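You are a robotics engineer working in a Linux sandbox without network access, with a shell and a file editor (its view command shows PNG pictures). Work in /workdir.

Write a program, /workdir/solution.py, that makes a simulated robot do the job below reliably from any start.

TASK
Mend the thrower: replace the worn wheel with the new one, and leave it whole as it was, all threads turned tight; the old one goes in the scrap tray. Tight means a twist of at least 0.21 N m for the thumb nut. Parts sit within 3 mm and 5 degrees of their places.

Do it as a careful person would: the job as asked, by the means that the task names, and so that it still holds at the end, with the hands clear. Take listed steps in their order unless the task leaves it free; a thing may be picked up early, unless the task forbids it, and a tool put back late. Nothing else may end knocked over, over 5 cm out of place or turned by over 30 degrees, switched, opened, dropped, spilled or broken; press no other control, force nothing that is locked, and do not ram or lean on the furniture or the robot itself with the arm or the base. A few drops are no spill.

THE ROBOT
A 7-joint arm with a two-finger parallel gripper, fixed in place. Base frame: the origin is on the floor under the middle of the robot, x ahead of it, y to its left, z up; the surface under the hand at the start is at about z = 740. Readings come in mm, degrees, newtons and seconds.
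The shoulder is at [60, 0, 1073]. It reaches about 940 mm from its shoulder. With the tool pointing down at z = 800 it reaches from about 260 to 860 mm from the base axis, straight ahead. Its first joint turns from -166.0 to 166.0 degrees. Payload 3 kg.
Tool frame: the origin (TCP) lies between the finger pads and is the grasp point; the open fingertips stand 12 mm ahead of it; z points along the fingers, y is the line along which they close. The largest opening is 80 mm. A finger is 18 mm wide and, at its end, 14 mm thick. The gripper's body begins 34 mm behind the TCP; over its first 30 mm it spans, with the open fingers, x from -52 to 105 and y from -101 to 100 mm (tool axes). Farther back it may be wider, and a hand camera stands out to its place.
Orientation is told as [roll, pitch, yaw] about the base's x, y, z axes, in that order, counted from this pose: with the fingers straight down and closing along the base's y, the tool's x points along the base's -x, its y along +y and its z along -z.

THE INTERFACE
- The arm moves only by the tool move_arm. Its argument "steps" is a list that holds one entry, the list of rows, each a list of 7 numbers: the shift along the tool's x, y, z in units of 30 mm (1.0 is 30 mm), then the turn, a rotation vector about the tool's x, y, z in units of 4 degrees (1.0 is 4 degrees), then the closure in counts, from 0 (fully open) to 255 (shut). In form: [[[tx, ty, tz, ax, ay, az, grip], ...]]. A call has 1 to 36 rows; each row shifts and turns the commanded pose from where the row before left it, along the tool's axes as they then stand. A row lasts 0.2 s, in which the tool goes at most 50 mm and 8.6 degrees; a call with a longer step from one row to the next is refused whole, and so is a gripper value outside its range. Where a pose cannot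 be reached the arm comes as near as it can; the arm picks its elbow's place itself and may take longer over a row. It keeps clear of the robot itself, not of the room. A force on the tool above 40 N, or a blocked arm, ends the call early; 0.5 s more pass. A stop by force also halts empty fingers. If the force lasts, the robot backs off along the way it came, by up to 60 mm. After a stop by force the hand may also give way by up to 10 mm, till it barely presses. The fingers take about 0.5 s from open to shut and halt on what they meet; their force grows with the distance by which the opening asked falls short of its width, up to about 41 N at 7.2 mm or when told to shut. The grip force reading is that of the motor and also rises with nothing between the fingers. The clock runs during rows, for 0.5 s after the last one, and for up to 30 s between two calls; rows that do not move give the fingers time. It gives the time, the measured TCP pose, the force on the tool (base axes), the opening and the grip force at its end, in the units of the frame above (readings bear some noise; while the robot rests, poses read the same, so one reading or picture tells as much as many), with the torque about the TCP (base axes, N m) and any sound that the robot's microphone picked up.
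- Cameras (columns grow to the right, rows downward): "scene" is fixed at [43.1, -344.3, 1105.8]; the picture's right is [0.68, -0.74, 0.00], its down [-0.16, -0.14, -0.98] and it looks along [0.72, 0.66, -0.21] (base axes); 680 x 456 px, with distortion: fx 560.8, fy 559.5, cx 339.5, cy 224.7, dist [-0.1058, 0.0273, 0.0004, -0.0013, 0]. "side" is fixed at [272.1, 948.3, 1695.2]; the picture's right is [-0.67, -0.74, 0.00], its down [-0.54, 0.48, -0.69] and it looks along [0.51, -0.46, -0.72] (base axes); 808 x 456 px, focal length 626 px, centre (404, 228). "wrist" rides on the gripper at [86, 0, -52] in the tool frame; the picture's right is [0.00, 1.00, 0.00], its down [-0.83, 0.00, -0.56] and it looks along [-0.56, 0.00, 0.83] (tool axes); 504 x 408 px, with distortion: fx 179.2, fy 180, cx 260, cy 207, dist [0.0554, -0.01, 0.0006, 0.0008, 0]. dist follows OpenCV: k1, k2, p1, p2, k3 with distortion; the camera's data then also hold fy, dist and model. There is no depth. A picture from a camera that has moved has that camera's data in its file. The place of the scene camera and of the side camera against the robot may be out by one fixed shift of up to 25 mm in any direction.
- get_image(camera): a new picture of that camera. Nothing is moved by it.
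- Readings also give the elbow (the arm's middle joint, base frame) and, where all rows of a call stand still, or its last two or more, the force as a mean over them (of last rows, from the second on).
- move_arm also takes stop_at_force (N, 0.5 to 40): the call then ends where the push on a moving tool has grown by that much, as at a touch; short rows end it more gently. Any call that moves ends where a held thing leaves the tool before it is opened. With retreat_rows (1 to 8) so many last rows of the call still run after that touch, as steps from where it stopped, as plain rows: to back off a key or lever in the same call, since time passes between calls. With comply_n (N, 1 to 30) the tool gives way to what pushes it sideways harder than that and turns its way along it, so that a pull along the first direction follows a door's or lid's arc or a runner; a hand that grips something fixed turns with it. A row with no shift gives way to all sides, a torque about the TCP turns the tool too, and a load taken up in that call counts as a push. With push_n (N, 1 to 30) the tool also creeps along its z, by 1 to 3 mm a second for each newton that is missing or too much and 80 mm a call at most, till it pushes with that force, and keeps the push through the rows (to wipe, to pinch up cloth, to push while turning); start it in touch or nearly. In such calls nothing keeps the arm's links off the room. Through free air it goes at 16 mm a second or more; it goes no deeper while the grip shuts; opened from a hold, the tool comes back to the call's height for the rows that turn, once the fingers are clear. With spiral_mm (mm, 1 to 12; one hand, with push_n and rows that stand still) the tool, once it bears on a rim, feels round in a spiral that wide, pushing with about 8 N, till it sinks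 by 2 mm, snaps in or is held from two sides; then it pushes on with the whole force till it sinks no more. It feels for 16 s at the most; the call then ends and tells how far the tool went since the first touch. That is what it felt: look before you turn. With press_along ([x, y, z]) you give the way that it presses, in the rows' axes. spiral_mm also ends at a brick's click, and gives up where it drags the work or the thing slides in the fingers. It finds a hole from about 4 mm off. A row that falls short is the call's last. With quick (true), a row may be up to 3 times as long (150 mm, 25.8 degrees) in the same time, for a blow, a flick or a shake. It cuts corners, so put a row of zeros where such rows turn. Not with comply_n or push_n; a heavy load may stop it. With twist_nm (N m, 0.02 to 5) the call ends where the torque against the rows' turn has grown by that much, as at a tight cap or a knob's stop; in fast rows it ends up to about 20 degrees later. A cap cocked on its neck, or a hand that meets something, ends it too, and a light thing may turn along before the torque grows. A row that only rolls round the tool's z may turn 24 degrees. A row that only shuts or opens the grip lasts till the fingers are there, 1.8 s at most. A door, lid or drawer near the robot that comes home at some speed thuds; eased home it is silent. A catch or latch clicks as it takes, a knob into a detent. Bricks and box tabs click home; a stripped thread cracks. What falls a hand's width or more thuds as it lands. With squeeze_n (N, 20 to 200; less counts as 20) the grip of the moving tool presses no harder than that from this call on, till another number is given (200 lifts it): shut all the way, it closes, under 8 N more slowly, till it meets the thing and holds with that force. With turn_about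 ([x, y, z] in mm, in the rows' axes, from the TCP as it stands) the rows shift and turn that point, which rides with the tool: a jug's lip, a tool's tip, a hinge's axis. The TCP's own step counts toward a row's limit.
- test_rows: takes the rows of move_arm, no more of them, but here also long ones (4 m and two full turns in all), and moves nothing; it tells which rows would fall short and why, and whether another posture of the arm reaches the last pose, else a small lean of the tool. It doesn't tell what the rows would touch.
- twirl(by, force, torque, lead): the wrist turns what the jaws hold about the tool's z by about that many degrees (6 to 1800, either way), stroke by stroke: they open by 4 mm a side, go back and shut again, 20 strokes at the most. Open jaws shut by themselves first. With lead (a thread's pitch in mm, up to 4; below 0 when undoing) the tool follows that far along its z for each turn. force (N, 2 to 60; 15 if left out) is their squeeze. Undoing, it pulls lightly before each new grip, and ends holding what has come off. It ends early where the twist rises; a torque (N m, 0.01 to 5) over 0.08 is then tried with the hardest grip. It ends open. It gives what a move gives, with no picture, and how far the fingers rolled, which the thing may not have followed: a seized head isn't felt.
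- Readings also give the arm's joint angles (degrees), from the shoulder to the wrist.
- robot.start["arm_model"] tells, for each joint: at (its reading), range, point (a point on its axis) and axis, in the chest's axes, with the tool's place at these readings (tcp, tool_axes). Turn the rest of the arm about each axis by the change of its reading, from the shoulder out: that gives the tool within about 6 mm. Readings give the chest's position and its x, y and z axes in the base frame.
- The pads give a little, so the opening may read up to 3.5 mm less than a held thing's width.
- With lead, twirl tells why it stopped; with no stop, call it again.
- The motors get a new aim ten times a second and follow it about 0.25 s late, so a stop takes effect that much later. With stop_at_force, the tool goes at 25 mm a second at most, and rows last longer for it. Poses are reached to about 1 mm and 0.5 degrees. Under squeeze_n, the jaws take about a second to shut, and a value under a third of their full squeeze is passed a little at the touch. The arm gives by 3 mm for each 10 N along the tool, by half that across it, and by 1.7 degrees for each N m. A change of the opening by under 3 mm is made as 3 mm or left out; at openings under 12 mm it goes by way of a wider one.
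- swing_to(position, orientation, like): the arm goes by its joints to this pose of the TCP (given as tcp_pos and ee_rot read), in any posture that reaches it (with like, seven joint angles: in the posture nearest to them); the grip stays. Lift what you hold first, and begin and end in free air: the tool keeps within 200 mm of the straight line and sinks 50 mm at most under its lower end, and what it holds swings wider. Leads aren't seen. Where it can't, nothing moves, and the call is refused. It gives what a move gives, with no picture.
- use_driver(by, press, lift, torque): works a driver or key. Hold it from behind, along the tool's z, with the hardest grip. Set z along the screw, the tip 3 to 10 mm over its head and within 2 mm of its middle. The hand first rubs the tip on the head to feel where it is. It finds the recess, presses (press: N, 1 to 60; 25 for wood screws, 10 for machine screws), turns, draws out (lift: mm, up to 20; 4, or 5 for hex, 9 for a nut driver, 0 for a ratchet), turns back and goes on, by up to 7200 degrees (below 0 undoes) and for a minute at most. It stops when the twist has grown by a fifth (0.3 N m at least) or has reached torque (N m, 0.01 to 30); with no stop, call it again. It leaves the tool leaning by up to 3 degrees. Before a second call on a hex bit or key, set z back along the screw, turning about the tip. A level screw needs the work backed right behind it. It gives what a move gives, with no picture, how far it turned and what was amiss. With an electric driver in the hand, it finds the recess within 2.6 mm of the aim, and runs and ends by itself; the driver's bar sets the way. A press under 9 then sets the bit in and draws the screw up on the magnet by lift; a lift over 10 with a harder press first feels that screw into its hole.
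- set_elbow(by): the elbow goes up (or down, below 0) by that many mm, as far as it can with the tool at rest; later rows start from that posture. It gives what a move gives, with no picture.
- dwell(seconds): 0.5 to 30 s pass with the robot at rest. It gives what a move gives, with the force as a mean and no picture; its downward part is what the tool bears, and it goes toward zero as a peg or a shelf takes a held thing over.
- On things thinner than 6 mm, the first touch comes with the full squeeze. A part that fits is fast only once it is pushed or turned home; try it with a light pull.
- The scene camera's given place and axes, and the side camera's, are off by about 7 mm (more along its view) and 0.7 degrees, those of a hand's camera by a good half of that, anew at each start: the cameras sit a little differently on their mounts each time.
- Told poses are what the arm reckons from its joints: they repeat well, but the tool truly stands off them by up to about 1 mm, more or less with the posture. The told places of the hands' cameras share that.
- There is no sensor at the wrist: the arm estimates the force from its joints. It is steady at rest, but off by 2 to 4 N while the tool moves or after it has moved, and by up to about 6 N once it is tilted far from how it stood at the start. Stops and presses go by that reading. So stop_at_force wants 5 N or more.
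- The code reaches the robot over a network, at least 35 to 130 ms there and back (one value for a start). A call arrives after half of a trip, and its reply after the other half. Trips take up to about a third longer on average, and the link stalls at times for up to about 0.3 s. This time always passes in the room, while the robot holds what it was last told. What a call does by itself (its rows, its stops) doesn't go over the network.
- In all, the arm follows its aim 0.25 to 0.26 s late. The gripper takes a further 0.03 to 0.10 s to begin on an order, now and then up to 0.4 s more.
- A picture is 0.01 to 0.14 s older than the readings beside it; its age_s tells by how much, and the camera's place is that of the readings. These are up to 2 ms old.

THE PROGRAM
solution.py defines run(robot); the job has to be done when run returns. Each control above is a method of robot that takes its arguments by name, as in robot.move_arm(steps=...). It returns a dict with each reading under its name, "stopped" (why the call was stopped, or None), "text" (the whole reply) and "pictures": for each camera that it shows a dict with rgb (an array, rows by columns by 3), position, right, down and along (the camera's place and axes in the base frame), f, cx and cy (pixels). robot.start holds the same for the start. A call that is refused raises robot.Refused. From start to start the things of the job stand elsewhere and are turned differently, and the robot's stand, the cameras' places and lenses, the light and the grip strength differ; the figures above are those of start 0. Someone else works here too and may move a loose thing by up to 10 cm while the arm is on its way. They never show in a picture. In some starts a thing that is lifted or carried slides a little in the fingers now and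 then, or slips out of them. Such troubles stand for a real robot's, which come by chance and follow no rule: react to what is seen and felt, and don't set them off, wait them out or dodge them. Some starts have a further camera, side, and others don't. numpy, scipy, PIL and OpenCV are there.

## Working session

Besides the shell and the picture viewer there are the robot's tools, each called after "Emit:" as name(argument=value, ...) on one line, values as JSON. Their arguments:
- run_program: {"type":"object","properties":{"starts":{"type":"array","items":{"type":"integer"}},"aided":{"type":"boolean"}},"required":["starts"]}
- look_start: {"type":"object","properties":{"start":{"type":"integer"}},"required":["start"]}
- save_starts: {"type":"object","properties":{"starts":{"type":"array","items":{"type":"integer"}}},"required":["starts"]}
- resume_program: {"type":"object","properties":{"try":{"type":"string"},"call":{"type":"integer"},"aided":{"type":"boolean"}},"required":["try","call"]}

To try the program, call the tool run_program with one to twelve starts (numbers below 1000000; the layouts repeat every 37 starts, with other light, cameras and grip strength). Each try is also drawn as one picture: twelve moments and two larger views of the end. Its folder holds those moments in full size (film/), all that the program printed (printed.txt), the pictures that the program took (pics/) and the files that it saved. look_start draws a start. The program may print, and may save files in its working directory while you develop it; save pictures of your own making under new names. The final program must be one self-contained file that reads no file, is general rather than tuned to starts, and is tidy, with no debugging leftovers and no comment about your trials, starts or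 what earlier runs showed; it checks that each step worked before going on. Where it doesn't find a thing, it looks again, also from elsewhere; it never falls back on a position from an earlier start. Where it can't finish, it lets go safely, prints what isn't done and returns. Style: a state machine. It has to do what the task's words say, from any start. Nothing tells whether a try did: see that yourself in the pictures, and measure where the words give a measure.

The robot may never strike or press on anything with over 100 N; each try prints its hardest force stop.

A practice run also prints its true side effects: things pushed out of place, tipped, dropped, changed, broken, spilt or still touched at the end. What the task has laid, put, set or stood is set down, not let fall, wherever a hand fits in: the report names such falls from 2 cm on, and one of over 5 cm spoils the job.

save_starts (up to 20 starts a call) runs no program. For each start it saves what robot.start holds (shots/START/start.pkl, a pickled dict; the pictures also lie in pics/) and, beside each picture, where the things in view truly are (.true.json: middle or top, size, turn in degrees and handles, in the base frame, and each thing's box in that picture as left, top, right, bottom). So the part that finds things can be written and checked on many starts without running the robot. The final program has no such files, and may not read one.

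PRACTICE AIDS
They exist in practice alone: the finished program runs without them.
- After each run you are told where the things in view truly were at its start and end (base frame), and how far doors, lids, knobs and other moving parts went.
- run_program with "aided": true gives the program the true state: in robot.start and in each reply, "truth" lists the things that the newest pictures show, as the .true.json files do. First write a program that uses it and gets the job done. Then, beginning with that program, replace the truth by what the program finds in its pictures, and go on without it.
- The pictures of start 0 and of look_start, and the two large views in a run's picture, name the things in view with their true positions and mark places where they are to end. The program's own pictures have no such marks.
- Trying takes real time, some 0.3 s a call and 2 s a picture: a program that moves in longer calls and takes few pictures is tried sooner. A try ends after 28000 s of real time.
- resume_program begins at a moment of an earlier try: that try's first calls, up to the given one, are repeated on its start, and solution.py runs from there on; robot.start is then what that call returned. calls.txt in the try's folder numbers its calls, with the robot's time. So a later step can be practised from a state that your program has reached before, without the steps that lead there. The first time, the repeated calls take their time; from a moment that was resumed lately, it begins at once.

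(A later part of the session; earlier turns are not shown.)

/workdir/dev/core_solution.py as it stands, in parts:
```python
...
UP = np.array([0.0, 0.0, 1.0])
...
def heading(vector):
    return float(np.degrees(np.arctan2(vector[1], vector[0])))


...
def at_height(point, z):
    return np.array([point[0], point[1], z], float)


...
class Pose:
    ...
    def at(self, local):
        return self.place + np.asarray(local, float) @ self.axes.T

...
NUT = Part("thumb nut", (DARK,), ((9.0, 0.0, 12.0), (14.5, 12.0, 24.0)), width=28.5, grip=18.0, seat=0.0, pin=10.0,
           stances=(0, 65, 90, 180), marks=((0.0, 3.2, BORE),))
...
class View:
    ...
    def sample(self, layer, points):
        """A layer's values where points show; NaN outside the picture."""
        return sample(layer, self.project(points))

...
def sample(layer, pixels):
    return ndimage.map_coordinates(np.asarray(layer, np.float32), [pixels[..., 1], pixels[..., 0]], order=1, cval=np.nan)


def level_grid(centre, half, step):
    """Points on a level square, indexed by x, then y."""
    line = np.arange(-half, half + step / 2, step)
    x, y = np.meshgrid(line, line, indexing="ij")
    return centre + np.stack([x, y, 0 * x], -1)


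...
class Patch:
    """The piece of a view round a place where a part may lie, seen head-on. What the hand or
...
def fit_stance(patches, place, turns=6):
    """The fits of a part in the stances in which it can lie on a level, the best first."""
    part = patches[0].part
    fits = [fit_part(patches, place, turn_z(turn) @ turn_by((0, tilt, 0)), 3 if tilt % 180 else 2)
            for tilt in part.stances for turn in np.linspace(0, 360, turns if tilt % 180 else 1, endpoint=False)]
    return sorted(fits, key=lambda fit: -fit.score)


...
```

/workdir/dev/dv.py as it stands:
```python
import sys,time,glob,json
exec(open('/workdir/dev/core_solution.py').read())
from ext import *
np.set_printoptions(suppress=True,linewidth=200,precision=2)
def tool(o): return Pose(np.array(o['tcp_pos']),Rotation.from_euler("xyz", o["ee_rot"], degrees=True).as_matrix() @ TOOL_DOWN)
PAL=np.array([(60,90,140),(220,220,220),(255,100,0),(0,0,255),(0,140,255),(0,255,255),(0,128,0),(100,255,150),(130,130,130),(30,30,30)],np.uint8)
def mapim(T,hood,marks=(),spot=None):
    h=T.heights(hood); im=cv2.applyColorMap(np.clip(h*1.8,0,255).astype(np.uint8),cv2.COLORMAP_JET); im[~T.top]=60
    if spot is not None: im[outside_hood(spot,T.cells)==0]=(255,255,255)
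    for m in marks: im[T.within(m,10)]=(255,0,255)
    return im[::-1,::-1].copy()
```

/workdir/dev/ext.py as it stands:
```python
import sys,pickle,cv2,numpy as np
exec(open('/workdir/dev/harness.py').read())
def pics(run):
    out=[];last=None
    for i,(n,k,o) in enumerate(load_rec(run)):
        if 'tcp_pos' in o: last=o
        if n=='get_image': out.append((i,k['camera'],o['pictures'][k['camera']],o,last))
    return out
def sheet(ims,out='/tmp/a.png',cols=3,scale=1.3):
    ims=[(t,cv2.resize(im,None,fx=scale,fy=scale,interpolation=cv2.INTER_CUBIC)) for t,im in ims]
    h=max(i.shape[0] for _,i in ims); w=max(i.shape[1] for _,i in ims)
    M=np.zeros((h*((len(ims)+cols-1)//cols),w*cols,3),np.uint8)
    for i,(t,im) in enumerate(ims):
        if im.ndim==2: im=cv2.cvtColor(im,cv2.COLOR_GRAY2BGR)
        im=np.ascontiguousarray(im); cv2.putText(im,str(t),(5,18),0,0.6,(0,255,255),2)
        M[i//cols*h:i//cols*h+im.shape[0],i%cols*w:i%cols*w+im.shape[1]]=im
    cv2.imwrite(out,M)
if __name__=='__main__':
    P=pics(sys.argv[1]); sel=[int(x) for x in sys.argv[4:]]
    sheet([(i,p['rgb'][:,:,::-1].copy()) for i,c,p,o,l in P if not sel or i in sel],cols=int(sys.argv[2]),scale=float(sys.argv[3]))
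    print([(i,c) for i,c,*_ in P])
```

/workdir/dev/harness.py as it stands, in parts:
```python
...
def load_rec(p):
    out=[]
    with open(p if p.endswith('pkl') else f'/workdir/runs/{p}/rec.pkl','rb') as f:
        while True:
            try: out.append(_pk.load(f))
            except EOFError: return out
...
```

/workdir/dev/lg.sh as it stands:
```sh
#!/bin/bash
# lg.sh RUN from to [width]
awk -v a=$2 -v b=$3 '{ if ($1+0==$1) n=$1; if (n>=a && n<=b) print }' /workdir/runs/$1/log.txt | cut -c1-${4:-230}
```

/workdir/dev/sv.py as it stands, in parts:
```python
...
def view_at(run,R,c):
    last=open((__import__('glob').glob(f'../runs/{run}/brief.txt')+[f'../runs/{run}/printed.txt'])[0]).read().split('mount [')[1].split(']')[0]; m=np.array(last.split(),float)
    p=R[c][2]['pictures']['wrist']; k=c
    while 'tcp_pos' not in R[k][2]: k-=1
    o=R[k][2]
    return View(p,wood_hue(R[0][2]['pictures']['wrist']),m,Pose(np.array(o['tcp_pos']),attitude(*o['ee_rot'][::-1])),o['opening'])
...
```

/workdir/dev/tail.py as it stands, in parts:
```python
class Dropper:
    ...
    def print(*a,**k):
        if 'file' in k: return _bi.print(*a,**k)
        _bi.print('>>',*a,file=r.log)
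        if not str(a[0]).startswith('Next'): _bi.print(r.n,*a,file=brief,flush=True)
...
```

```bash
cd /workdir/dev; ./lg.sh 030_start182 270 330 230 | cut -c1-230; echo; ./lg.sh 030_start185 43 145 200 | grep -v "travel/cross\|look_from/travel\|/look PIC $" | cut -c1-200 | head -70
```

```text
270 fit_cap/fetch/pick_up/sees/look PIC 
271 fit_cap/fetch/pick_up/take/approach/creep 614.5 1 p 246.2 480.4 818.6 r -0.3 0.0 60.0 F -1.7 0.4 1.5 Mz 0.02 op 35.6 0.1 stop=12.0  
272 fit_cap/fetch/pick_up/take/approach/creep 618.0 14 p 246.0 480.2 753.7 r -0.3 0.1 60.0 F 1.3 0.8 1.2 Mz 0.02 op 35.6 0.0 stop=12.0  
273 fit_cap/fetch/pick_up/take/set_gap 619.0 1 p 246.0 480.2 753.9 r 0.0 0.1 60.1 F 1.3 -0.1 1.1 Mz 0.1 op 17.9 35.7 sque=200  
274 fit_cap/fetch/pick_up/lift/approach/creep 620.5 4 p 246.2 479.9 768.4 r 0.0 0.1 60.1 F 0.2 0.3 1.1 Mz -0.16 op 17.9 36.0 stop=20  
275 fit_cap/bring_over_seat/travel/cross/glide 624.1 15 p 217.7 631.2 900.0 r 0.0 -0.3 44.5 F 0.4 -1.7 1.0 Mz 0.08 op 17.9 36.2  
276 fit_cap/bring_over_seat/travel/approach/creep 625.8 5 p 217.0 631.2 875.9 r 0.0 -0.3 44.6 F 0.0 -0.2 1.5 Mz 0.11 op 17.9 36.1 stop=12.0  
>> INJECTED cap [218. 631. 869.]
277 fit_cap/slip_on/touch_down/creep 628.5 13 p 217.7 631.3 868.6 r 0.0 -0.3 44.5 F 0.5 -1.7 -0.1 Mz 0.01 op 0.0 28.1 stop=7.0 stopped: the held thing left the tool 
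>> That did not work: the arm was stopped: the held thing left the tool.
>> Next: press the shaft cap on.
278 recover/free_hand/set_gap 629.5 1 p 217.7 631.2 868.6 r 0.0 -0.3 44.5 F 0.5 -1.6 0.0 Mz 0.01 op 14.0 0.2 sque=200  
279 recover/free_hand/rise 630.8 3 p 217.8 632.3 900.7 r 0.0 -0.3 44.5 F 1.4 0.1 0.1 Mz -0.23 op 14.0 0.1  
280 trieve/look_down_on/look_from/travel/cross/glide 632.5 5 p 225.5 661.0 900.5 r 0.2 0.4 76.0 F 0.0 -0.3 1.4 Mz -0.21 op 79.8 0.1  
281 tch/pick_up/retrieve/look_down_on/look_from/look PIC brass spacer [217.0, 632.0, 827.0] y-55 t0; shaft cap [214.0, 631.0, 844.0] y-60 t26
282 ck_up/retrieve/take_off_shaft/travel/cross/glide 634.5 5 p 217.6 631.6 900.3 r 0.3 0.0 44.3 F -0.3 1.1 2.4 Mz -0.09 op 36.3 0.0  
283 up/retrieve/take_off_shaft/travel/approach/creep 636.2 5 p 217.4 631.1 875.9 r 0.3 0.0 44.4 F -0.7 -0.6 1.0 Mz 0.13 op 36.3 0.0 stop=12.0  
284 k_up/retrieve/take_off_shaft/take/approach/creep 638.2 7 p 217.6 631.2 845.7 r 0.3 0.0 44.4 F -0.1 0.4 1.3 Mz 0.04 op 36.3 0.1 stop=12.0  
285 tch/pick_up/retrieve/take_off_shaft/take/set_gap 639.3 1 p 217.7 630.8 845.8 r 0.2 0.0 44.4 F 0.9 -1.4 1.8 Mz 0.04 op 18.2 36.0 sque=200  
286 /fetch/pick_up/retrieve/take_off_shaft/lift/rise 641.1 6 p 217.4 630.6 860.8 r 0.3 0.0 44.4 F -0.7 -0.1 0.8 Mz -0.12 op 18.2 35.9  
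287 t_cap/fetch/pick_up/retrieve/take_off_shaft/rise 642.2 2 p 217.2 631.1 870.5 r 0.3 0.0 44.4 F -1.2 0.4 0.0 Mz -0.23 op 18.2 36.1  
288 fit_cap/bring_over_seat/travel/cross/glide 643.6 4 p 217.8 630.7 900.5 r 0.3 0.0 44.4 F -1.4 0.8 0.9 Mz -0.01 op 18.2 35.6  
289 fit_cap/bring_over_seat/travel/approach/creep 645.3 5 p 217.0 630.9 875.1 r 0.3 0.0 44.4 F -0.4 -0.4 0.6 Mz -0.02 op 18.2 36.0 stop=12.0  
290 fit_cap/slip_on/touch_down/creep 648.9 14 p 217.6 630.3 846.6 r 0.3 0.0 44.4 F 0.7 -1.1 0.3 Mz 0.21 op 18.2 36.3 stop=7.0 stopped in row 14: TOUCH 
291 fit_cap/creep 651.4 10 p 217.8 630.6 846.1 r 0.3 0.0 44.4 F 0.0 -1.6 0.9 Mz 0.16 op 18.2 35.6 stop=25 stopped in row 8: TOUCH 
292 fit_cap/creep 654.0 10 p 218.8 631.6 843.2 r 0.2 0.0 44.4 F -1.1 -11.1 32.9 Mz 0.0 op 18.2 36.0 stop=36  
293 fit_cap/creep 655.3 10 p 218.8 631.7 843.4 r 0.1 0.2 44.4 F -1.3 -4.5 6.1 Mz -0.01 op 18.2 35.7 stop=40 stopped in row 3: the force on the tool passed its limit at 44 N (the readings are from after the stop) 
>> That did not work: the shaft cap does not snap home.
>> Next: press the shaft cap on.
294 recover/park/travel/cross/glide 658.4 12 p 245.3 479.6 898.7 r -0.1 -0.2 49.7 F 0.9 0.0 -0.6 Mz -0.04 op 18.2 36.4  
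295 recover/park/travel/approach/creep 662.0 15 p 245.6 480.3 826.7 r -0.2 -0.3 49.7 F -0.2 -0.5 2.0 Mz 0.17 op 18.2 36.3 stop=12.0  
296 recover/park/look PIC shaft cap [244.0, 479.0, 824.0] y-53 t10
297 recover/park/set_down/creep 665.1 11 p 245.8 480.6 773.2 r -0.2 -0.3 49.7 F 1.4 0.1 0.9 Mz 0.2 op 18.2 36.0 stop=12.0  
298 recover/park/set_down/touch_down/creep 668.1 12 p 245.8 480.1 751.5 r -0.1 -0.2 49.9 F 1.5 0.8 2.4 Mz 0.16 op 18.2 35.8 stop=7.0 stopped in row 12: TOUCH 
299 recover/park/set_down/set_gap 669.2 1 p 245.8 480.1 751.5 r -0.1 -0.2 49.8 F 1.4 1.1 1.7 Mz 0.15 op 30.1 0.1 sque=200  
300 recover/park/set_down/rise 670.5 3 p 245.7 480.1 776.3 r -0.1 -0.2 49.8 F 1.0 0.2 1.2 Mz -0.08 op 30.1 0.0  
301 recover/park/set_down 671.5 2 p 245.6 480.0 815.9 r 0.0 -0.2 49.8 F 1.2 -0.1 -0.2 Mz -0.18 op 36.1 0.0  
302 recover/park/sees/look PIC shaft cap [245.0, 478.0, 747.0] y-57 t0
303 search/look_down_on/look_from/travel/cross/glide 674.0 8 p 256.2 505.3 960.9 r 0.1 -0.1 68.7 F 0.8 -1.7 1.3 Mz -0.1 op 79.6 0.0  
304 trieve/locate/search/look_down_on/look_from/look PIC 
305 ieve/locate/examine/look_from/travel/cross/glide 677.0 4 p 269.6 543.5 900.2 r 0.0 -0.1 68.7 F -2.3 -1.0 1.2 Mz 0.02 op 79.6 0.0  
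306 e/locate/examine/look_from/travel/approach/creep 681.1 17 p 269.6 543.3 818.8 r 0.0 -0.1 68.7 F 0.2 0.1 -0.1 Mz 0.18 op 79.6 0.1 stop=12.0  
307 h/pick_up/retrieve/locate/examine/look_from/look PIC 
308 ieve/locate/examine/look_from/travel/cross/glide 685.0 15 p 215.4 482.7 900.7 r 0.2 0.2 -11.1 F 0.1 -0.6 0.2 Mz -0.02 op 79.6 0.1  
309 e/locate/examine/look_from/travel/approach/creep 689.0 17 p 215.2 483.9 818.8 r 0.2 0.2 -10.9 F 1.7 0.1 2.5 Mz 0.03 op 79.6 0.1 stop=12.0  
310 h/pick_up/retrieve/locate/examine/look_from/look PIC 
311 ieve/locate/examine/look_from/travel/cross/glide 696.1 31 p 273.3 487.7 901.3 r 0.0 -0.1 -160.8 F 0.2 -1.4 1.2 Mz -0.03 op 79.6 0.0  
312 e/locate/examine/look_from/travel/approach/creep 700.2 17 p 273.4 488.0 819.5 r 0.0 -0.1 -160.8 F 0.4 0.9 1.3 Mz 0.04 op 79.6 0.1 stop=12.0  
313 h/pick_up/retrieve/locate/examine/look_from/look PIC 
>> The shaft cap is upright on the table, with room round it, tilted by 0 degrees.
314 fit_cap/fetch/pick_up/travel/cross/glide 703.8 9 p 244.6 477.9 901.4 r 0.1 -0.1 -129.7 F 0.3 0.2 1.5 Mz -0.05 op 35.6 0.1  
315 fit_cap/fetch/pick_up/travel/approach/creep 707.9 17 p 245.1 478.2 819.5 r 0.1 -0.2 -129.8 F 0.2 1.7 2.0 Mz -0.04 op 35.6 0.0 stop=12.0  
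316 fit_cap/fetch/pick_up/sees/look PIC 
317 fit_cap/fetch/pick_up/take/approach/creep 709.2 1 p 245.1 478.2 819.7 r 0.1 -0.1 -129.8 F 0.2 1.6 2.0 Mz -0.04 op 35.6 0.1 stop=12.0  
318 fit_cap/fetch/pick_up/take/approach/creep 712.6 14 p 244.1 478.6 755.4 r 0.1 -0.1 -129.8 F -0.2 -0.4 1.9 Mz 0.09 op 35.6 0.1 stop=12.0  
319 fit_cap/fetch/pick_up/take/set_gap 713.7 1 p 244.2 478.5 755.5 r 0.1 -0.1 -129.8 F -0.3 -0.4 2.1 Mz 0.09 op 17.9 35.9 sque=200  
320 fit_cap/fetch/pick_up/lift/approach/creep 715.1 4 p 245.2 478.0 770.6 r 0.1 -0.2 -129.8 F 1.5 0.9 0.9 Mz -0.16 op 17.9 35.7 stop=20  
321 fit_cap/bring_over_seat/travel/cross/glide 721.8 30 p 217.3 631.6 902.0 r 0.1 0.1 44.7 F -0.1 1.2 1.6 Mz 0.03 op 17.9 35.8  
322 fit_cap/bring_over_seat/travel/approach/creep 723.5 5 p 217.4 631.4 878.8 r 0.1 0.1 44.8 F -1.5 -0.4 0.5 Mz 0.14 op 17.9 35.8 stop=12.0  
323 fit_cap/slip_on/touch_down/creep 726.6 13 p 217.4 631.0 854.8 r 0.0 0.1 44.8 F -0.7 -0.5 2.6 Mz 0.0 op 17.9 36.0 stop=7.0 stopped in row 12: TOUCH 
324 fit_cap/slip_on/touch_down/creep 727.7 4 p 217.5 631.1 854.8 r 0.0 0.1 44.8 F -0.9 -0.4 0.5 Mz -0.12 op 17.9 36.0 stop=7.0 stopped in row 2: TOUCH 
325 fit_cap/slip_on/feel_for_hole 730.2 3 p 217.7 631.0 848.9 r 0.2 -0.1 44.8 F -0.6 0.7 2.9 Mz 0.03 op 17.9 36.5 push=8 spir=4 stopped in row 3: it sank and bears again, or is held from two sides 
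326 fit_cap/creep 732.4 10 p 217.7 630.5 847.6 r 0.0 -0.1 44.8 F -1.5 -4.8 6.2 Mz 0.12 op 17.9 35.4 stop=25 stopped in row 8: TOUCH snap
327 fit_cap/leave_on_seat 733.2 1 p 217.7 630.5 847.6 r 0.0 -0.1 44.8 F -1.4 -4.6 6.0 Mz 0.11 op 17.9 35.4  
328 fit_cap/leave_on_seat/set_gap 734.7 1 p 217.7 630.4 847.5 r 0.0 -0.2 44.8 F -0.1 -0.2 2.3 Mz 0.13 op 35.9 0.1 sque=200  
329 fit_cap/leave_on_seat 735.8 2 p 217.9 630.7 870.8 r 0.0 -0.2 44.7 F -0.5 1.2 1.0 Mz 0.04 op 35.9 0.0  
330 fit_cap/leave_on_seat/set_gap 736.8 1 p 216.9 631.0 871.0 r 0.0 -0.2 44.7 F -0.8 1.6 0.6 Mz 0.12 op 12.0 0.1 sque=200  

>> That did not work: the arm was stopped: the held thing left the tool.
>> Next: undo the thumb nuts.
44 recover/free_hand/set_gap 136.3 1 p 780.4 326.8 917.3 r -0.1 -0.1 -139.8 F 1.8 1.5 1.7 Mz 0.36 op 14.1 0.1 sque=200  
45 recover/free_hand/rise 137.1 1 p 780.4 326.7 917.3 r -0.1 -0.1 -139.8 F 1.9 1.6 1.7 Mz 0.35 op 14.1 0.1  
47 trieve/locate/search/look_down_on/look_from/look PIC thumb nut [761.0, 227.0, 753.0] y-7 t65
>> The thumb nut is found somewhere else, tilted by 90 degrees.
58 ndo_nuts/put_aside/pick_up/travel/approach/creep 171.5 19 p 763.6 224.9 823.1 r -0.1 -0.1 101.8 F 1.2 3.5 0.8 Mz 0.15 op 41.8 0.1 stop=12.0  
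60 undo_nuts/put_aside/pick_up/take/approach/creep 172.5 1 p 764.9 222.4 823.3 r -0.1 -0.2 101.8 F 1.1 2.6 0.8 Mz 0.22 op 41.8 0.0 stop=12.0  
61 undo_nuts/put_aside/pick_up/take/approach/creep 175.9 14 p 764.4 222.4 759.2 r -0.1 -0.1 101.8 F 2.3 0.4 1.6 Mz 0.24 op 41.8 0.2 stop=12.0  
62 undo_nuts/put_aside/pick_up/take/set_gap 176.8 1 p 764.4 222.3 759.1 r -0.1 -0.1 101.8 F 2.5 0.3 1.4 Mz 0.24 op 29.2 37.9 sque=200  
>> Another look is needed: the hand does not hold the thumb nut.
63 undo_nuts/put_aside/pick_up/free_hand/set_gap 177.8 1 p 764.4 222.3 759.1 r -0.1 -0.1 101.8 F 2.5 0.3 1.5 Mz 0.24 op 43.3 0.0 sque=200  
64 undo_nuts/put_aside/pick_up/free_hand/rise 181.4 14 p 764.6 221.8 918.9 r -0.1 -0.1 101.8 F 1.4 1.7 -0.8 Mz 0.06 op 43.3 0.1  
66 trieve/locate/search/look_down_on/look_from/look PIC thumb nut [764.0, 229.0, 753.0] y-4 t65
>> The thumb nut is found somewhere else, tilted by 90 degrees.
77 ndo_nuts/put_aside/pick_up/travel/approach/creep 213.1 19 p 766.1 227.9 822.9 r -0.3 0.1 99.8 F 1.8 2.6 2.0 Mz 0.34 op 42.0 0.0 stop=12.0  
79 undo_nuts/put_aside/pick_up/take/approach/creep 214.0 1 p 767.0 224.9 822.9 r -0.3 0.1 99.8 F 1.7 3.6 0.7 Mz 0.36 op 42.0 0.0 stop=12.0  
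80 undo_nuts/put_aside/pick_up/take/approach/creep 217.4 14 p 766.9 224.9 758.8 r -0.3 0.1 99.8 F 1.4 2.2 1.2 Mz 0.21 op 42.0 0.0 stop=12.0  
81 undo_nuts/put_aside/pick_up/take/set_gap 218.4 1 p 766.8 224.9 758.8 r -0.2 0.1 99.8 F 1.5 2.2 1.1 Mz 0.2 op 29.0 38.5 sque=200  
>> Another look is needed: the hand does not hold the thumb nut.
82 undo_nuts/put_aside/pick_up/free_hand/set_gap 219.4 1 p 766.8 224.8 758.8 r -0.2 0.1 99.8 F 1.4 2.1 1.1 Mz 0.2 op 42.8 0.1 sque=200  
83 undo_nuts/put_aside/pick_up/free_hand/rise 222.8 14 p 766.7 225.0 918.4 r -0.2 0.1 99.8 F 2.0 2.1 1.3 Mz 0.36 op 42.8 0.0  
85 trieve/locate/search/look_down_on/look_from/look PIC thumb nut [766.0, 230.0, 753.0] y-1 t65
>> The thumb nut is found somewhere else, tilted by 90 degrees.
97 ndo_nuts/put_aside/pick_up/travel/approach/creep 260.0 19 p 769.0 229.1 823.0 r -0.1 39.9 -74.3 F -0.4 0.9 -1.7 Mz 0.29 op 42.0 0.1 stop=12.0  
99 undo_nuts/put_aside/pick_up/take/approach/creep 261.0 1 p 769.0 228.9 823.1 r -0.1 39.9 -74.3 F -0.5 0.9 -1.7 Mz 0.28 op 42.0 0.1 stop=12.0  
100 undo_nuts/put_aside/pick_up/take/approach/creep 264.4 14 p 769.2 228.9 756.5 r -0.1 39.9 -74.3 F -0.9 0.3 0.0 Mz 0.15 op 42.0 0.1 stop=12.0  
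101 undo_nuts/put_aside/pick_up/take/set_gap 265.9 1 p 769.3 228.9 756.6 r -0.1 39.9 -74.3 F -0.7 0.5 0.0 Mz 0.16 op 29.2 38.1 sque=200  
>> Another look is needed: the hand does not hold the thumb nut.
102 undo_nuts/put_aside/pick_up/free_hand/set_gap 266.9 1 p 769.3 228.9 756.6 r -0.1 39.9 -74.3 F -0.8 0.5 0.0 Mz 0.17 op 43.3 0.0 sque=200  
103 undo_nuts/put_aside/pick_up/free_hand/rise 270.2 14 p 768.9 229.2 916.4 r -0.2 39.9 -74.3 F 0.0 -0.5 -1.9 Mz 0.34 op 43.3 0.0  
105 trieve/locate/search/look_down_on/look_from/look PIC thumb nut [765.0, 234.0, 753.0] y1 t66
>> The thumb nut is found somewhere else, tilted by 90 degrees.
117 ndo_nuts/put_aside/pick_up/travel/approach/creep 309.5 19 p 767.2 232.8 821.2 r -0.4 40.1 -75.4 F -1.1 1.5 -0.6 Mz 0.13 op 42.0 0.2 stop=12.0  
119 undo_nuts/put_aside/pick_up/take/approach/creep 310.5 1 p 766.5 231.8 821.0 r -0.5 40.1 -75.4 F -1.4 0.4 -0.6 Mz 0.09 op 42.0 0.0 stop=12.0  
120 undo_nuts/put_aside/pick_up/take/approach/creep 313.9 14 p 766.6 232.5 755.9 r -0.4 40.1 -75.3 F -1.3 0.7 1.2 Mz 0.31 op 42.0 0.1 stop=12.0  
121 undo_nuts/put_aside/pick_up/take/set_gap 314.8 1 p 766.7 232.3 755.9 r -0.4 40.1 -75.4 F -1.2 0.7 0.9 Mz 0.32 op 29.0 38.2 sque=200  
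>> Another look is needed: the hand does not hold the thumb nut.
122 undo_nuts/put_aside/pick_up/free_hand/set_gap 315.6 1 p 766.7 232.3 756.0 r -0.4 40.1 -75.4 F -1.1 0.7 0.9 Mz 0.33 op 43.0 0.0 sque=200  
123 undo_nuts/put_aside/pick_up/free_hand/rise 319.0 14 p 766.6 232.4 914.8 r -0.5 40.0 -75.4 F -1.1 -0.2 -1.1 Mz 0.25 op 43.0 0.0  
125 trieve/locate/search/look_down_on/look_from/look PIC thumb nut [774.0, 235.0, 753.0] y0 t65
>> The thumb nut is found somewhere else, tilted by 65 degrees.
136 ndo_nuts/put_aside/pick_up/travel/approach/creep 352.4 19 p 773.7 229.3 821.0 r 0.2 -25.2 106.4 F -0.1 1.2 -0.3 Mz 0.36 op 46.0 0.1 stop=12.0  
138 undo_nuts/put_aside/pick_up/take/approach/creep 353.4 1 p 775.1 227.9 821.8 r 0.2 -25.1 106.4 F -0.5 0.6 0.5 Mz 0.32 op 46.0 0.0 stop=12.0  
139 undo_nuts/put_aside/pick_up/take/approach/creep 356.8 14 p 774.4 227.9 756.3 r 0.2 -25.2 106.4 F -0.4 1.1 -1.2 Mz 0.35 op 46.0 0.1 stop=12.0  
140 undo_nuts/put_aside/pick_up/take/set_gap 358.0 1 p 774.5 227.4 756.3 r 0.2 -25.2 106.4 F -0.1 0.9 -1.1 Mz 0.35 op 28.6 38.4 sque=200  
141 undo_nuts/put_aside/pick_up/lift/approach/creep 359.4 4 p 774.4 228.1 771.4 r 0.2 -25.2 106.4 F 0.0 1.7 -0.9 Mz 0.26 op 28.6 37.6 stop=20  
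143 undo_nuts/put_aside/park/travel/approach/creep 369.6 16 p 554.4 409.2 838.7 r 0.5 39.1 140.5 F 3.7 4.1 2.4 Mz 0.0 op 28.6 38.1 stop=12.0  
144 undo_nuts/put_aside/park/look PIC thumb nut [555.0, 411.0, 832.0] y36 t11; worn wheel [700.0, 343.0, 809.0] y-90 t0
145 undo_nuts/put_aside/park/set_down/creep 372.8 12 p 555.0 408.5 779.9 r 0.2 39.4 140.2 F 3.6 5.0 1.5 Mz -0.24 op 28.6 38.3 stop=12.0  
```

```bash
cd /workdir/dev; ./lg.sh 030_start173 290 400 200 | grep -v "travel/cross\|look_from/travel" | cut -c1-170 | head -70; grep "worn wheel" ../runs/030_start186/log.txt | tail -3 | cut -c1-200
```

```text
290 fit_wheel/fetch/pick_up/take/approach/creep 760.1 1 p 447.2 218.0 827.6 r 0.0 -0.1 9.9 F -0.3 0.5 1.8 Mz 0.07 op 74.0 0.1 stop=12.0  
291 fit_wheel/fetch/pick_up/take/approach/creep 763.5 14 p 447.7 217.8 763.1 r 0.0 -0.1 9.9 F -0.6 1.0 0.6 Mz -0.15 op 74.0 0.0 stop=12.0  
292 fit_wheel/fetch/pick_up/take/set_gap 765.0 1 p 447.1 218.1 762.8 r 0.0 -0.1 9.9 F -0.4 1.5 0.8 Mz -0.22 op 55.1 37.7 sque=200  
293 fit_wheel/fetch/pick_up/lift/approach/creep 766.3 4 p 447.2 218.1 777.5 r 0.0 -0.1 9.9 F -0.9 1.2 -1.7 Mz -0.27 op 55.1 38.1 stop=20  
295 fit_wheel/bring_over_seat/travel/approach/creep 771.9 4 p 649.8 344.7 885.5 r 0.0 0.1 -0.5 F 0.4 0.7 0.2 Mz -0.14 op 55.1 38.7 stop=12.0  
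296 fit_wheel/look PIC new wheel [649.0, 344.0, 877.0] y-15 t0
>> INJECTED new [650. 345. 871.]
298 fit_wheel/slip_on/touch_down/creep 776.6 29 p 650.1 344.8 870.8 r 0.0 0.1 -13.2 F -0.1 1.7 0.8 Mz -0.2 op 0.0 29.6 stop=7.0 stopped: the held thing left the tool 
>> That did not work: the arm was stopped: the held thing left the tool.
>> Next: fit the new wheel.
299 recover/free_hand/set_gap 777.5 1 p 650.0 344.8 870.8 r 0.0 0.1 -13.1 F 0.0 1.8 0.9 Mz -0.2 op 14.0 0.1 sque=200  
300 recover/free_hand/rise 778.7 3 p 649.6 344.0 900.8 r 0.0 0.1 -13.2 F -1.2 1.0 -0.6 Mz -0.04 op 14.0 0.1  
302 trieve/locate/search/look_down_on/look_from/look PIC new wheel [650.0, 344.0, 835.0] y-15 t1
304 h/pick_up/retrieve/locate/examine/look_from/look PIC 
307 h/pick_up/retrieve/locate/examine/look_from/look PIC 
310 h/pick_up/retrieve/locate/examine/look_from/look PIC 
312 trieve/locate/search/look_down_on/look_from/look PIC 
315 h/pick_up/retrieve/locate/examine/look_from/look PIC 
318 h/pick_up/retrieve/locate/examine/look_from/look PIC 
321 h/pick_up/retrieve/locate/examine/look_from/look PIC 
323 h/pick_up/retrieve/locate/examine/look_from/look PIC 
325 h/pick_up/retrieve/locate/examine/look_from/look PIC 
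327 h/pick_up/retrieve/locate/examine/look_from/look PIC 
329 trieve/locate/search/look_down_on/look_from/look PIC 
332 h/pick_up/retrieve/locate/examine/look_from/look PIC 
335 h/pick_up/retrieve/locate/examine/look_from/look PIC 
338 h/pick_up/retrieve/locate/examine/look_from/look PIC 
340 trieve/locate/search/look_down_on/look_from/look PIC 
343 h/pick_up/retrieve/locate/examine/look_from/look PIC 
346 h/pick_up/retrieve/locate/examine/look_from/look PIC 
349 h/pick_up/retrieve/locate/examine/look_from/look PIC 
351 trieve/locate/search/look_down_on/look_from/look PIC 
353 trieve/locate/search/look_down_on/look_from/look PIC 
355 trieve/locate/search/look_down_on/look_from/look PIC 
357 trieve/locate/search/look_down_on/look_from/look PIC 
360 h/pick_up/retrieve/locate/examine/look_from/look PIC 
363 h/pick_up/retrieve/locate/examine/look_from/look PIC 
366 h/pick_up/retrieve/locate/examine/look_from/look PIC 
368 trieve/locate/search/look_down_on/look_from/look PIC 
370 trieve/locate/search/look_down_on/look_from/look PIC 
372 trieve/locate/search/look_down_on/look_from/look PIC 
374 trieve/locate/search/look_down_on/look_from/look PIC 
376 trieve/locate/search/look_down_on/look_from/look PIC 
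>> That did not work: the new wheel is nowhere to be seen.
>> Next: fit the new wheel.
377 recover/free_hand/set_gap 927.9 1 p 581.4 -41.5 962.0 r -0.1 0.2 -4.6 F -1.8 1.4 2.3 Mz -0.27 op 79.9 0.1 sque=200  
378 recover/free_hand/rise 928.7 1 p 581.4 -41.5 961.9 r -0.1 0.2 -4.6 F -1.9 1.5 2.3 Mz -0.26 op 79.9 0.1  
380 trieve/locate/search/look_down_on/look_from/look PIC 
382 h/pick_up/retrieve/locate/examine/look_from/look PIC 
385 h/pick_up/retrieve/locate/examine/look_from/look PIC 
388 h/pick_up/retrieve/locate/examine/look_from/look PIC 
>> The new wheel is found somewhere else, tilted by 1 degrees.
390 fit_wheel/fetch/pick_up/sees/look PIC 
391 fit_wheel/fetch/pick_up/take/approach/creep 949.8 1 p 648.7 345.5 906.5 r -0.2 0.1 163.4 F 0.3 1.6 -0.2 Mz -0.07 op 74.0 0.0 stop=12.0  
392 fit_wheel/fetch/pick_up/take/approach/creep 953.0 13 p 648.5 345.2 841.9 r -0.2 0.1 163.4 F -1.1 2.0 1.4 Mz -0.11 op 74.0 0.1 stop=12.0  
393 fit_wheel/fetch/pick_up/take/set_gap 954.4 1 p 648.4 345.1 841.9 r -0.2 0.1 163.4 F -1.2 1.5 1.5 Mz -0.12 op 56.0 38.1 sque=200  
394 fit_wheel/fetch/pick_up/lift/approach/creep 955.8 4 p 648.0 344.9 856.6 r -0.2 0.1 163.4 F -1.5 1.9 -0.5 Mz -0.25 op 56.0 38.1 stop=20  
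396 fit_wheel/fetch/park/travel/approach/creep 961.4 10 p 544.4 210.4 855.0 r 0.2 -0.2 -180.0 F -0.4 1.6 1.6 Mz -0.12 op 56.0 37.9 stop=12.0  
397 fit_wheel/fetch/park/look PIC new wheel [546.0, 210.0, 848.0] y2 t1
398 fit_wheel/fetch/park/set_down/creep 965.2 15 p 544.4 209.8 781.7 r 0.2 -0.2 180.0 F -0.9 1.5 0.3 Mz -0.2 op 56.0 38.1 stop=12.0  
399 fit_wheel/fetch/park/set_down/touch_down/creep 968.1 12 p 544.4 209.6 761.2 r 0.2 -0.3 -180.0 F -1.1 3.0 1.1 Mz -0.23 op 56.0 37.9 stop=7.0 stopped in row 11: TOUCH 
400 fit_wheel/fetch/park/set_down/set_gap 969.0 1 p 544.3 209.6 761.2 r 0.2 -0.3 -180.0 F -0.7 3.2 0.9 Mz -0.26 op 68.0 0.1 sque=200  
>> Next: put the worn wheel in the scrap tray.
148 scrap_wheel/look PIC worn wheel [626.0, 456.0, 878.0] y-40 t0
156 d/locate_tray/search/look_down_on/look_from/look PIC worn wheel [625.0, 454.0, 758.0] y-51 t0; thrower scrap [625.0, 455.0, 744.0] y-45 tNone; scrap tray [625.0, 455.0, 755.0] y-45 t0
```

```bash
cd /workdir/dev; cat > t22.py <<'E'
from dv import *
from sv import view_at
run='030_start185'; R=load_rec(run)
pc=[i for i,(n,k,o) in enumerate(R) if n=='get_image' and 47<=i<=135]
print(pc)
log={int(l.split()[0]):l.split()[1] for l in open(f'../runs/{run}/log.txt') if l.split()[0].isdigit()}
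ex=[c for c in pc if 'examine' in log[c]]
ims=[]
for g in range(0,len(ex),3):
    cs=ex[g:g+3]; t=[t for t in R[cs[0]][2]['truth'] if t['name']=='thumb nut' and t['centre'][2]<780][0]
    pl=at_height(t['centre'],740.3); vs=[view_at(run,R,c) for c in cs]; ps=[Patch(v,NUT,pl,[]) for v in vs]
    fs=fit_stance(ps,pl); print(cs,t['tilt'],[(round(f.pose.tilt),round(heading(f.pose.axes[:,2])),round(f.match,2),round(f.shading,2),round(f.score,3)) for f in fs[:5]])
    if g<4:
      for v,p in zip(vs,ps):
        step=(1.5*14.5+22)/50; pts=p.eye.at(step*level_grid(p.zoom*UP,50,1.0))
        ims.append(('',cv2.resize(np.dstack([np.nan_to_num(v.sample(v.rgb[...,k],pts)) for k in (2,1,0)]).astype(np.uint8),(300,300))))
sheet(ims,cols=3,scale=1)
E
python t22.py
```

```text
[47, 50, 53, 56, 59, 66, 69, 72, 75, 78, 85, 88, 91, 94, 98, 105, 108, 111, 114, 118, 125, 128, 131, 134]
[50, 53, 56] 65 [(90, 10, np.float64(0.82), np.float64(0.28), np.float64(0.933)), (90, 10, np.float64(0.82), np.float64(0.28), np.float64(0.933)), (65, 36, np.float64(0.82), np.float64(0.27), np.float64(0.924)), (65, -99, np.float64(0.89), np.float64(0.07), np.float64(0.917)), (65, -100, np.float64(0.9), np.float64(0.04), np.float64(0.914))]
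[69, 72, 75] 65 [(90, 10, np.float64(0.82), np.float64(0.26), np.float64(0.925)), (90, 10, np.float64(0.82), np.float64(0.26), np.float64(0.921)), (65, 32, np.float64(0.82), np.float64(0.25), np.float64(0.921)), (65, 142, np.float64(0.83), np.float64(0.19), np.float64(0.907)), (65, 138, np.float64(0.83), np.float64(0.19), np.float64(0.907))]
[88, 91, 94] 65 [(90, 10, np.float64(0.81), np.float64(0.26), np.float64(0.918)), (90, 13, np.float64(0.82), np.float64(0.25), np.float64(0.918)), (65, 143, np.float64(0.84), np.float64(0.19), np.float64(0.913)), (65, 138, np.float64(0.84), np.float64(0.18), np.float64(0.913)), (65, -94, np.float64(0.9), np.float64(0.04), np.float64(0.911))]
[108, 111, 114] 66 [(90, 16, np.float64(0.81), np.float64(0.26), np.float64(0.91)), (90, 11, np.float64(0.81), np.float64(0.25), np.float64(0.909)), (90, 146, np.float64(0.78), np.float64(0.29), np.float64(0.901)), (90, 148, np.float64(0.78), np.float64(0.29), np.float64(0.899)), (65, 38, np.float64(0.8), np.float64(0.25), np.float64(0.898))]
[128, 131, 134] 65 [(65, -84, np.float64(0.87), np.float64(0.1), np.float64(0.905)), (65, -82, np.float64(0.86), np.float64(0.1), np.float64(0.904)), (90, 22, np.float64(0.8), np.float64(0.22), np.float64(0.887)), (90, 26, np.float64(0.8), np.float64(0.21), np.float64(0.886)), (65, 138, np.float64(0.82), np.float64(0.17), np.float64(0.885))]
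```

View /tmp/a.png

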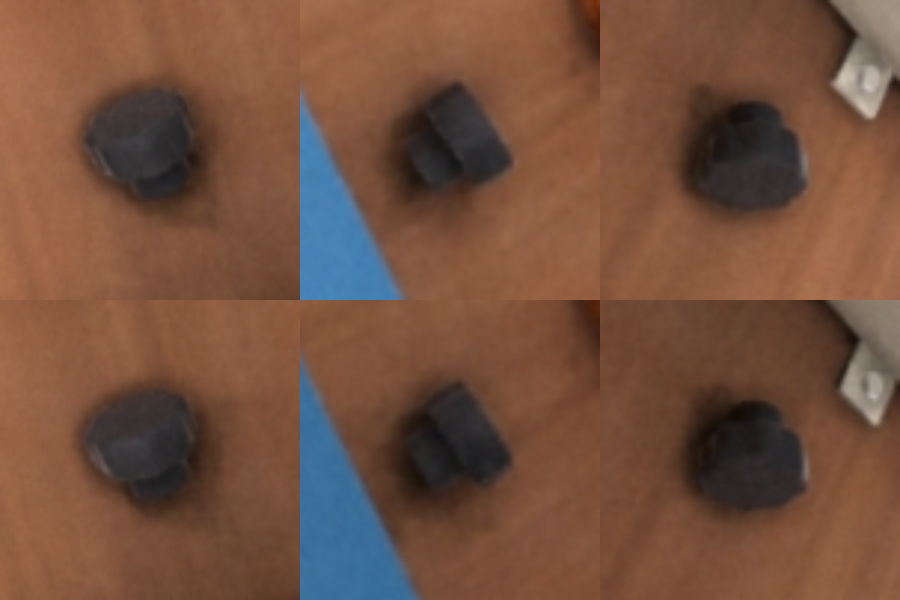

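```bash
cd /workdir/dev; cat tri.py; echo ----; cat t20.py; ls -la ds data | head -30
```

```text
# collects the picture triples of all examines with a truth into data/tri.pkl
from dv import *
from ext import load_rec
import glob,pickle,re
out=[]
for d in sorted(glob.glob('../runs/02[0-4]_*'))+sorted(sum([glob.glob(f'../runs/{a}_*') for a in sys.argv[1:]],[])):
    run=d.split('/')[-1]
    try: m=np.array(open((glob.glob(d+'/brief.txt')+[d+'/printed.txt'])[0]).read().split('mount [')[1].split(']')[0].split(),float)
    except Exception: continue
    L=open(d+'/log.txt').read().splitlines(); R=load_rec(run); wood=wood_hue(R[0][2]['pictures']['wrist']); cs=[]; seen=[]
    for l in L:
        if 'examine/look_from/look PIC' in l: cs.append(int(l.split()[0]))
        mm=re.match(r'>> The (.*) is (found|upright).*tilted by (\d+)',l)
        if mm and len(cs)>=3:
            nm=mm.group(1); views=[]
            for c in cs[-3:]:
                k=c
                while 'tcp_pos' not in R[k][2]: k-=1
                o=R[k][2]; views.append((R[c][2]['pictures']['wrist'],np.array(o['tcp_pos']),attitude(*o['ee_rot'][::-1]),o['opening']))
            mid=(views[1][1]+views[2][1])/2
            tr=[t for c in cs[-3:] for t in R[c][2].get('truth',[]) if t['name'].endswith(nm) and apart(t['centre'],mid)<35]
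            if tr and tr[0]['centre'][2]<772 and (tr[0]['centre'],tr[0]['tilt']) not in seen and nm in('thumb nut','shaft cap'):
                seen.append((tr[0]['centre'],tr[0]['tilt']))
                out.append(dict(run=run,call=cs[-3],part=nm,views=views,wood=wood,mount=m,truth=tr[0],said=int(mm.group(3))))
            cs=[]
pickle.dump(out,open('data/tri.pkl','wb')); print(len(out))
import collections
print(collections.Counter((e['part'],round(e['truth']['tilt']/5)*5,e['said']) for e in out))
----
import sys,pickle,numpy as np
from multiprocessing import Pool
src=open('core_solution.py').read()
V={'base':[],
 'a':[('0.01 * claimed','0.05 * claimed'),('0.001 * claimed','0.02 * claimed'),('SHADING_WEIGHT = 0.3','SHADING_WEIGHT = 0.4')],
 'b':[('0.01 * claimed','0.2 * claimed'),('0.001 * claimed','0.05 * claimed'),('SHADING_WEIGHT = 0.3','SHADING_WEIGHT = 0.6')],
 'c':[('0.01 * claimed','0.2 * claimed'),('0.001 * claimed','0.05 * claimed'),('SHADING_WEIGHT = 0.3','SHADING_WEIGHT = 0.6'),('turns=6','turns=9')],
}
E=pickle.load(open('data/tri.pkl','rb'))
def ev(k):
    s=src
    for a,b in V[k]: assert a in s,a; s=s.replace(a,b)
    G={'__name__':'builtins'}; exec(s,G); P={'thumb nut':G['NUT'],'shaft cap':G['CAP']}; marg=[]; last=None
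    for e in E:
        t=e['truth']; part=P[e['part']]
        views=[G['View'](p,e['wood'],e['mount'],G['Pose'](a,b),op) for p,a,b,op in e['views']]; g=G['at_height'](t['centre'],740.2)
        patches=[G['Patch'](v,part,g,[]) for v in views]; fits=G['fit_stance'](patches,g); best={}
        for x in fits: best.setdefault(round(x.pose.tilt),x)
        good=min(best,key=lambda k:abs(k-t['tilt'])); m=best[good].score-max(x.score for k,x in best.items() if k!=good)
        o=[x.score for x in fits if round(x.pose.tilt)==good and x.pose.axes[:,2]@best[good].pose.axes[:,2]<0.6]
        marg.append((e['part'],good,m,best[good].match,best[good].score-max(o) if o else 0))
    out=k
    for kk in sorted({m[:2] for m in marg}): a=np.array([m[2:] for m in marg if m[:2]==kk]); out+=f'\n  {kk} {len(a)} wrong {(a[:,0]<0).sum()} margin min {a[:,0].min():.3f} med {np.median(a[:,0]):.3f} match min {a[:,1].min():.2f} mean {a[:,1].mean():.3f} heading margin min {a[:,2].min():.3f} med {np.median(a[:,2]):.3f}'
    return out
if __name__=='__main__':
    with Pool(2) as p:
        for r in p.map(ev,sys.argv[1:] or list(V)): print(r)
data:
total 209240
drwxr-xr-x 2 agent agent      4096 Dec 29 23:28 .
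drwxr-xr-x 7 agent agent      4096 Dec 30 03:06 ..
-rw-r--r-- 1 agent agent   6366344 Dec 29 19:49 020_start11.pkl
-rw-r--r-- 1 agent agent   4249027 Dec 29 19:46 020_start5.pkl
-rw-r--r-- 1 agent agent  38153080 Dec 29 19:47 020_start7.pkl
-rw-r--r-- 1 agent agent  19078374 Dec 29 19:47 020_start9.pkl
-rw-r--r-- 1 agent agent 146394471 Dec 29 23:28 tri.pkl

ds:
total 1313460
drwxr-xr-x 2 agent agent     4096 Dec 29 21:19 .
drwxr-xr-x 7 agent agent     4096 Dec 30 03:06 ..
-rw-r--r-- 1 agent agent 24142595 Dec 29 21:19 016_start0.pkl
-rw-r--r-- 1 agent agent 21641872 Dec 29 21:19 016_start1.pkl
-rw-r--r-- 1 agent agent 39008445 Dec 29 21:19 016_start19.pkl
-rw-r--r-- 1 agent agent 25374711 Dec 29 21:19 016_start20.pkl
-rw-r--r-- 1 agent agent 24749024 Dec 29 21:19 016_start27.pkl
-rw-r--r-- 1 agent agent 27228696 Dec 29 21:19 016_start3.pkl
-rw-r--r-- 1 agent agent 27232069 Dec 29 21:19 017_start1.pkl
-rw-r--r-- 1 agent agent 68074123 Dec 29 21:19 017_start10.pkl
-rw-r--r-- 1 agent agent 27846113 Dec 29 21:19 017_start19.pkl
-rw-r--r-- 1 agent agent 26614824 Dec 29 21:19 017_start25.pkl
-rw-r--r-- 1 agent agent 24142114 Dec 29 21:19 017_start27.pkl
-rw-r--r-- 1 agent agent 24143283 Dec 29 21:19 017_start28.pkl
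-rw-r--r-- 1 agent agent 25372345 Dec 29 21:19 017_start29.pkl
-rw-r--r-- 1 agent agent 25378167 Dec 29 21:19 017_start30.pkl
-rw-r--r-- 1 agent agent 24140105 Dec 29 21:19 017_start34.pkl
-rw-r--r-- 1 agent agent 43327589 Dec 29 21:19 017_start36.pkl
```

```bash
cd /workdir/dev; df -h /workdir | tail -1; python tri.py 026 027 028 029 030; cat > t23.py <<'E'
import sys,pickle,numpy as np
from multiprocessing import Pool
src=open('core_solution.py').read()
E=pickle.load(open('data/tri.pkl','rb'))
def ev(w):
    s=src.replace('SHADING_WEIGHT = 0.4',f'SHADING_WEIGHT = {w}')
    G={'__name__':'builtins'}; exec(s,G); P={'thumb nut':G['NUT'],'shaft cap':G['CAP']}; marg=[]
    for e in E:
        t=e['truth']; part=P[e['part']]
        if part is not G['NUT']: continue
        views=[G['View'](p,e['wood'],e['mount'],G['Pose'](a,b),op) for p,a,b,op in e['views']]; g=G['at_height'](t['centre'],740.2)
        patches=[G['Patch'](v,part,g,[]) for v in views]; fits=G['fit_stance'](patches,g); best={}
        for x in fits: best.setdefault(round(x.pose.tilt),x)
        good=min(best,key=lambda k:abs(k-t['tilt'])); m=best[good].score-max(x.score for k,x in best.items() if k!=good)
        o=[x.score for x in fits if round(x.pose.tilt)==good and x.pose.axes[:,2]@best[good].pose.axes[:,2]<0.6]
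        marg.append((e['part'],good,m,best[good].match,best[good].score-max(o) if o else 0))
    out=str(w)
    for kk in sorted({m[:2] for m in marg}): a=np.array([m[2:] for m in marg if m[:2]==kk]); out+=f'\n  {kk} {len(a)} wrong {(a[:,0]<0).sum()} margins {np.sort(a[:,0])[:4].round(3)} med {np.median(a[:,0]):.3f} match min {a[:,1].min():.2f} heading margins {np.sort(a[:,2])[:3].round(3)} med {np.median(a[:,2]):.3f}'
    return out
if __name__=='__main__':
    with Pool(2) as p:
        for r in p.map(ev,[0.4,0.25,0.15,0.05]): print(r)
E
timeout 560 python t23.py
```

```text
/dev/vda        252G   13G   69G  15% /
144
Counter({('thumb nut', 65, 65): 33, ('shaft cap', 90, 90): 31, ('thumb nut', 0, 0): 20, ('shaft cap', 0, 0): 19, ('thumb nut', 180, 180): 14, ('thumb nut', 95, 90): 11, ('thumb nut', 65, 90): 8, ('shaft cap', 180, 180): 6, ('thumb nut', 0, 177): 1, ('shaft cap', 180, 119): 1})
0.4
  ('thumb nut', 0) 21 wrong 0 margins [0.08  0.121 0.131 0.135] med 0.151 match min 0.62 heading margins [0. 0. 0.] med 0.000
  ('thumb nut', 65) 41 wrong 5 margins [-0.02  -0.012 -0.008 -0.004] med 0.067 match min 0.66 heading margins [0.003 0.008 0.009] med 0.110
  ('thumb nut', 90) 11 wrong 0 margins [0.056 0.071 0.071 0.077] med 0.083 match min 0.81 heading margins [0.07  0.098 0.106] med 0.114
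  ('thumb nut', 180) 14 wrong 0 margins [0.093 0.126 0.167 0.176] med 0.228 match min 0.57 heading margins [0. 0. 0.] med 0.000
0.25
  ('thumb nut', 0) 21 wrong 0 margins [0.063 0.103 0.112 0.113] med 0.129 match min 0.63 heading margins [0. 0. 0.] med 0.000
  ('thumb nut', 65) 41 wrong 1 margins [-0.015  0.001  0.003  0.006] med 0.077 match min 0.66 heading margins [0.001 0.006 0.012] med 0.095
  ('thumb nut', 90) 11 wrong 0 margins [0.046 0.051 0.055 0.056] med 0.058 match min 0.81 heading margins [0.069 0.079 0.083] med 0.088
  ('thumb nut', 180) 14 wrong 0 margins [0.038 0.07  0.093 0.13 ] med 0.178 match min 0.57 heading margins [0. 0. 0.] med 0.000
0.15
  ('thumb nut', 0) 21 wrong 0 margins [0.046 0.09  0.097 0.101] med 0.114 match min 0.63 heading margins [0. 0. 0.] med 0.000
  ('thumb nut', 65) 41 wrong 0 margins [0.002 0.021 0.022 0.025] med 0.074 match min 0.66 heading margins [0.012 0.021 0.023] med 0.082
  ('thumb nut', 90) 11 wrong 0 margins [0.031 0.034 0.036 0.036] med 0.048 match min 0.81 heading margins [0.065 0.066 0.066] med 0.068
  ('thumb nut', 180) 14 wrong 0 margins [0.001 0.032 0.044 0.087] med 0.132 match min 0.57 heading margins [0. 0. 0.] med 0.000
0.05
  ('thumb nut', 0) 21 wrong 0 margins [0.027 0.064 0.066 0.082] med 0.090 match min 0.63 heading margins [0. 0. 0.] med 0.000
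  ('thumb nut', 65) 41 wrong 0 margins [0.03  0.037 0.04  0.046] med 0.069 match min 0.66 heading margins [0.027 0.035 0.037] med 0.066
  ('thumb nut', 90) 11 wrong 0 margins [0.01  0.013 0.014 0.015] med 0.027 match min 0.81 heading margins [0.041 0.045 0.046] med 0.059
  ('thumb nut', 180) 14 wrong 3 margins [-0.036 -0.006 -0.005  0.037] med 0.089 match min 0.57 heading margins [0. 0. 0.] med 0.000
```

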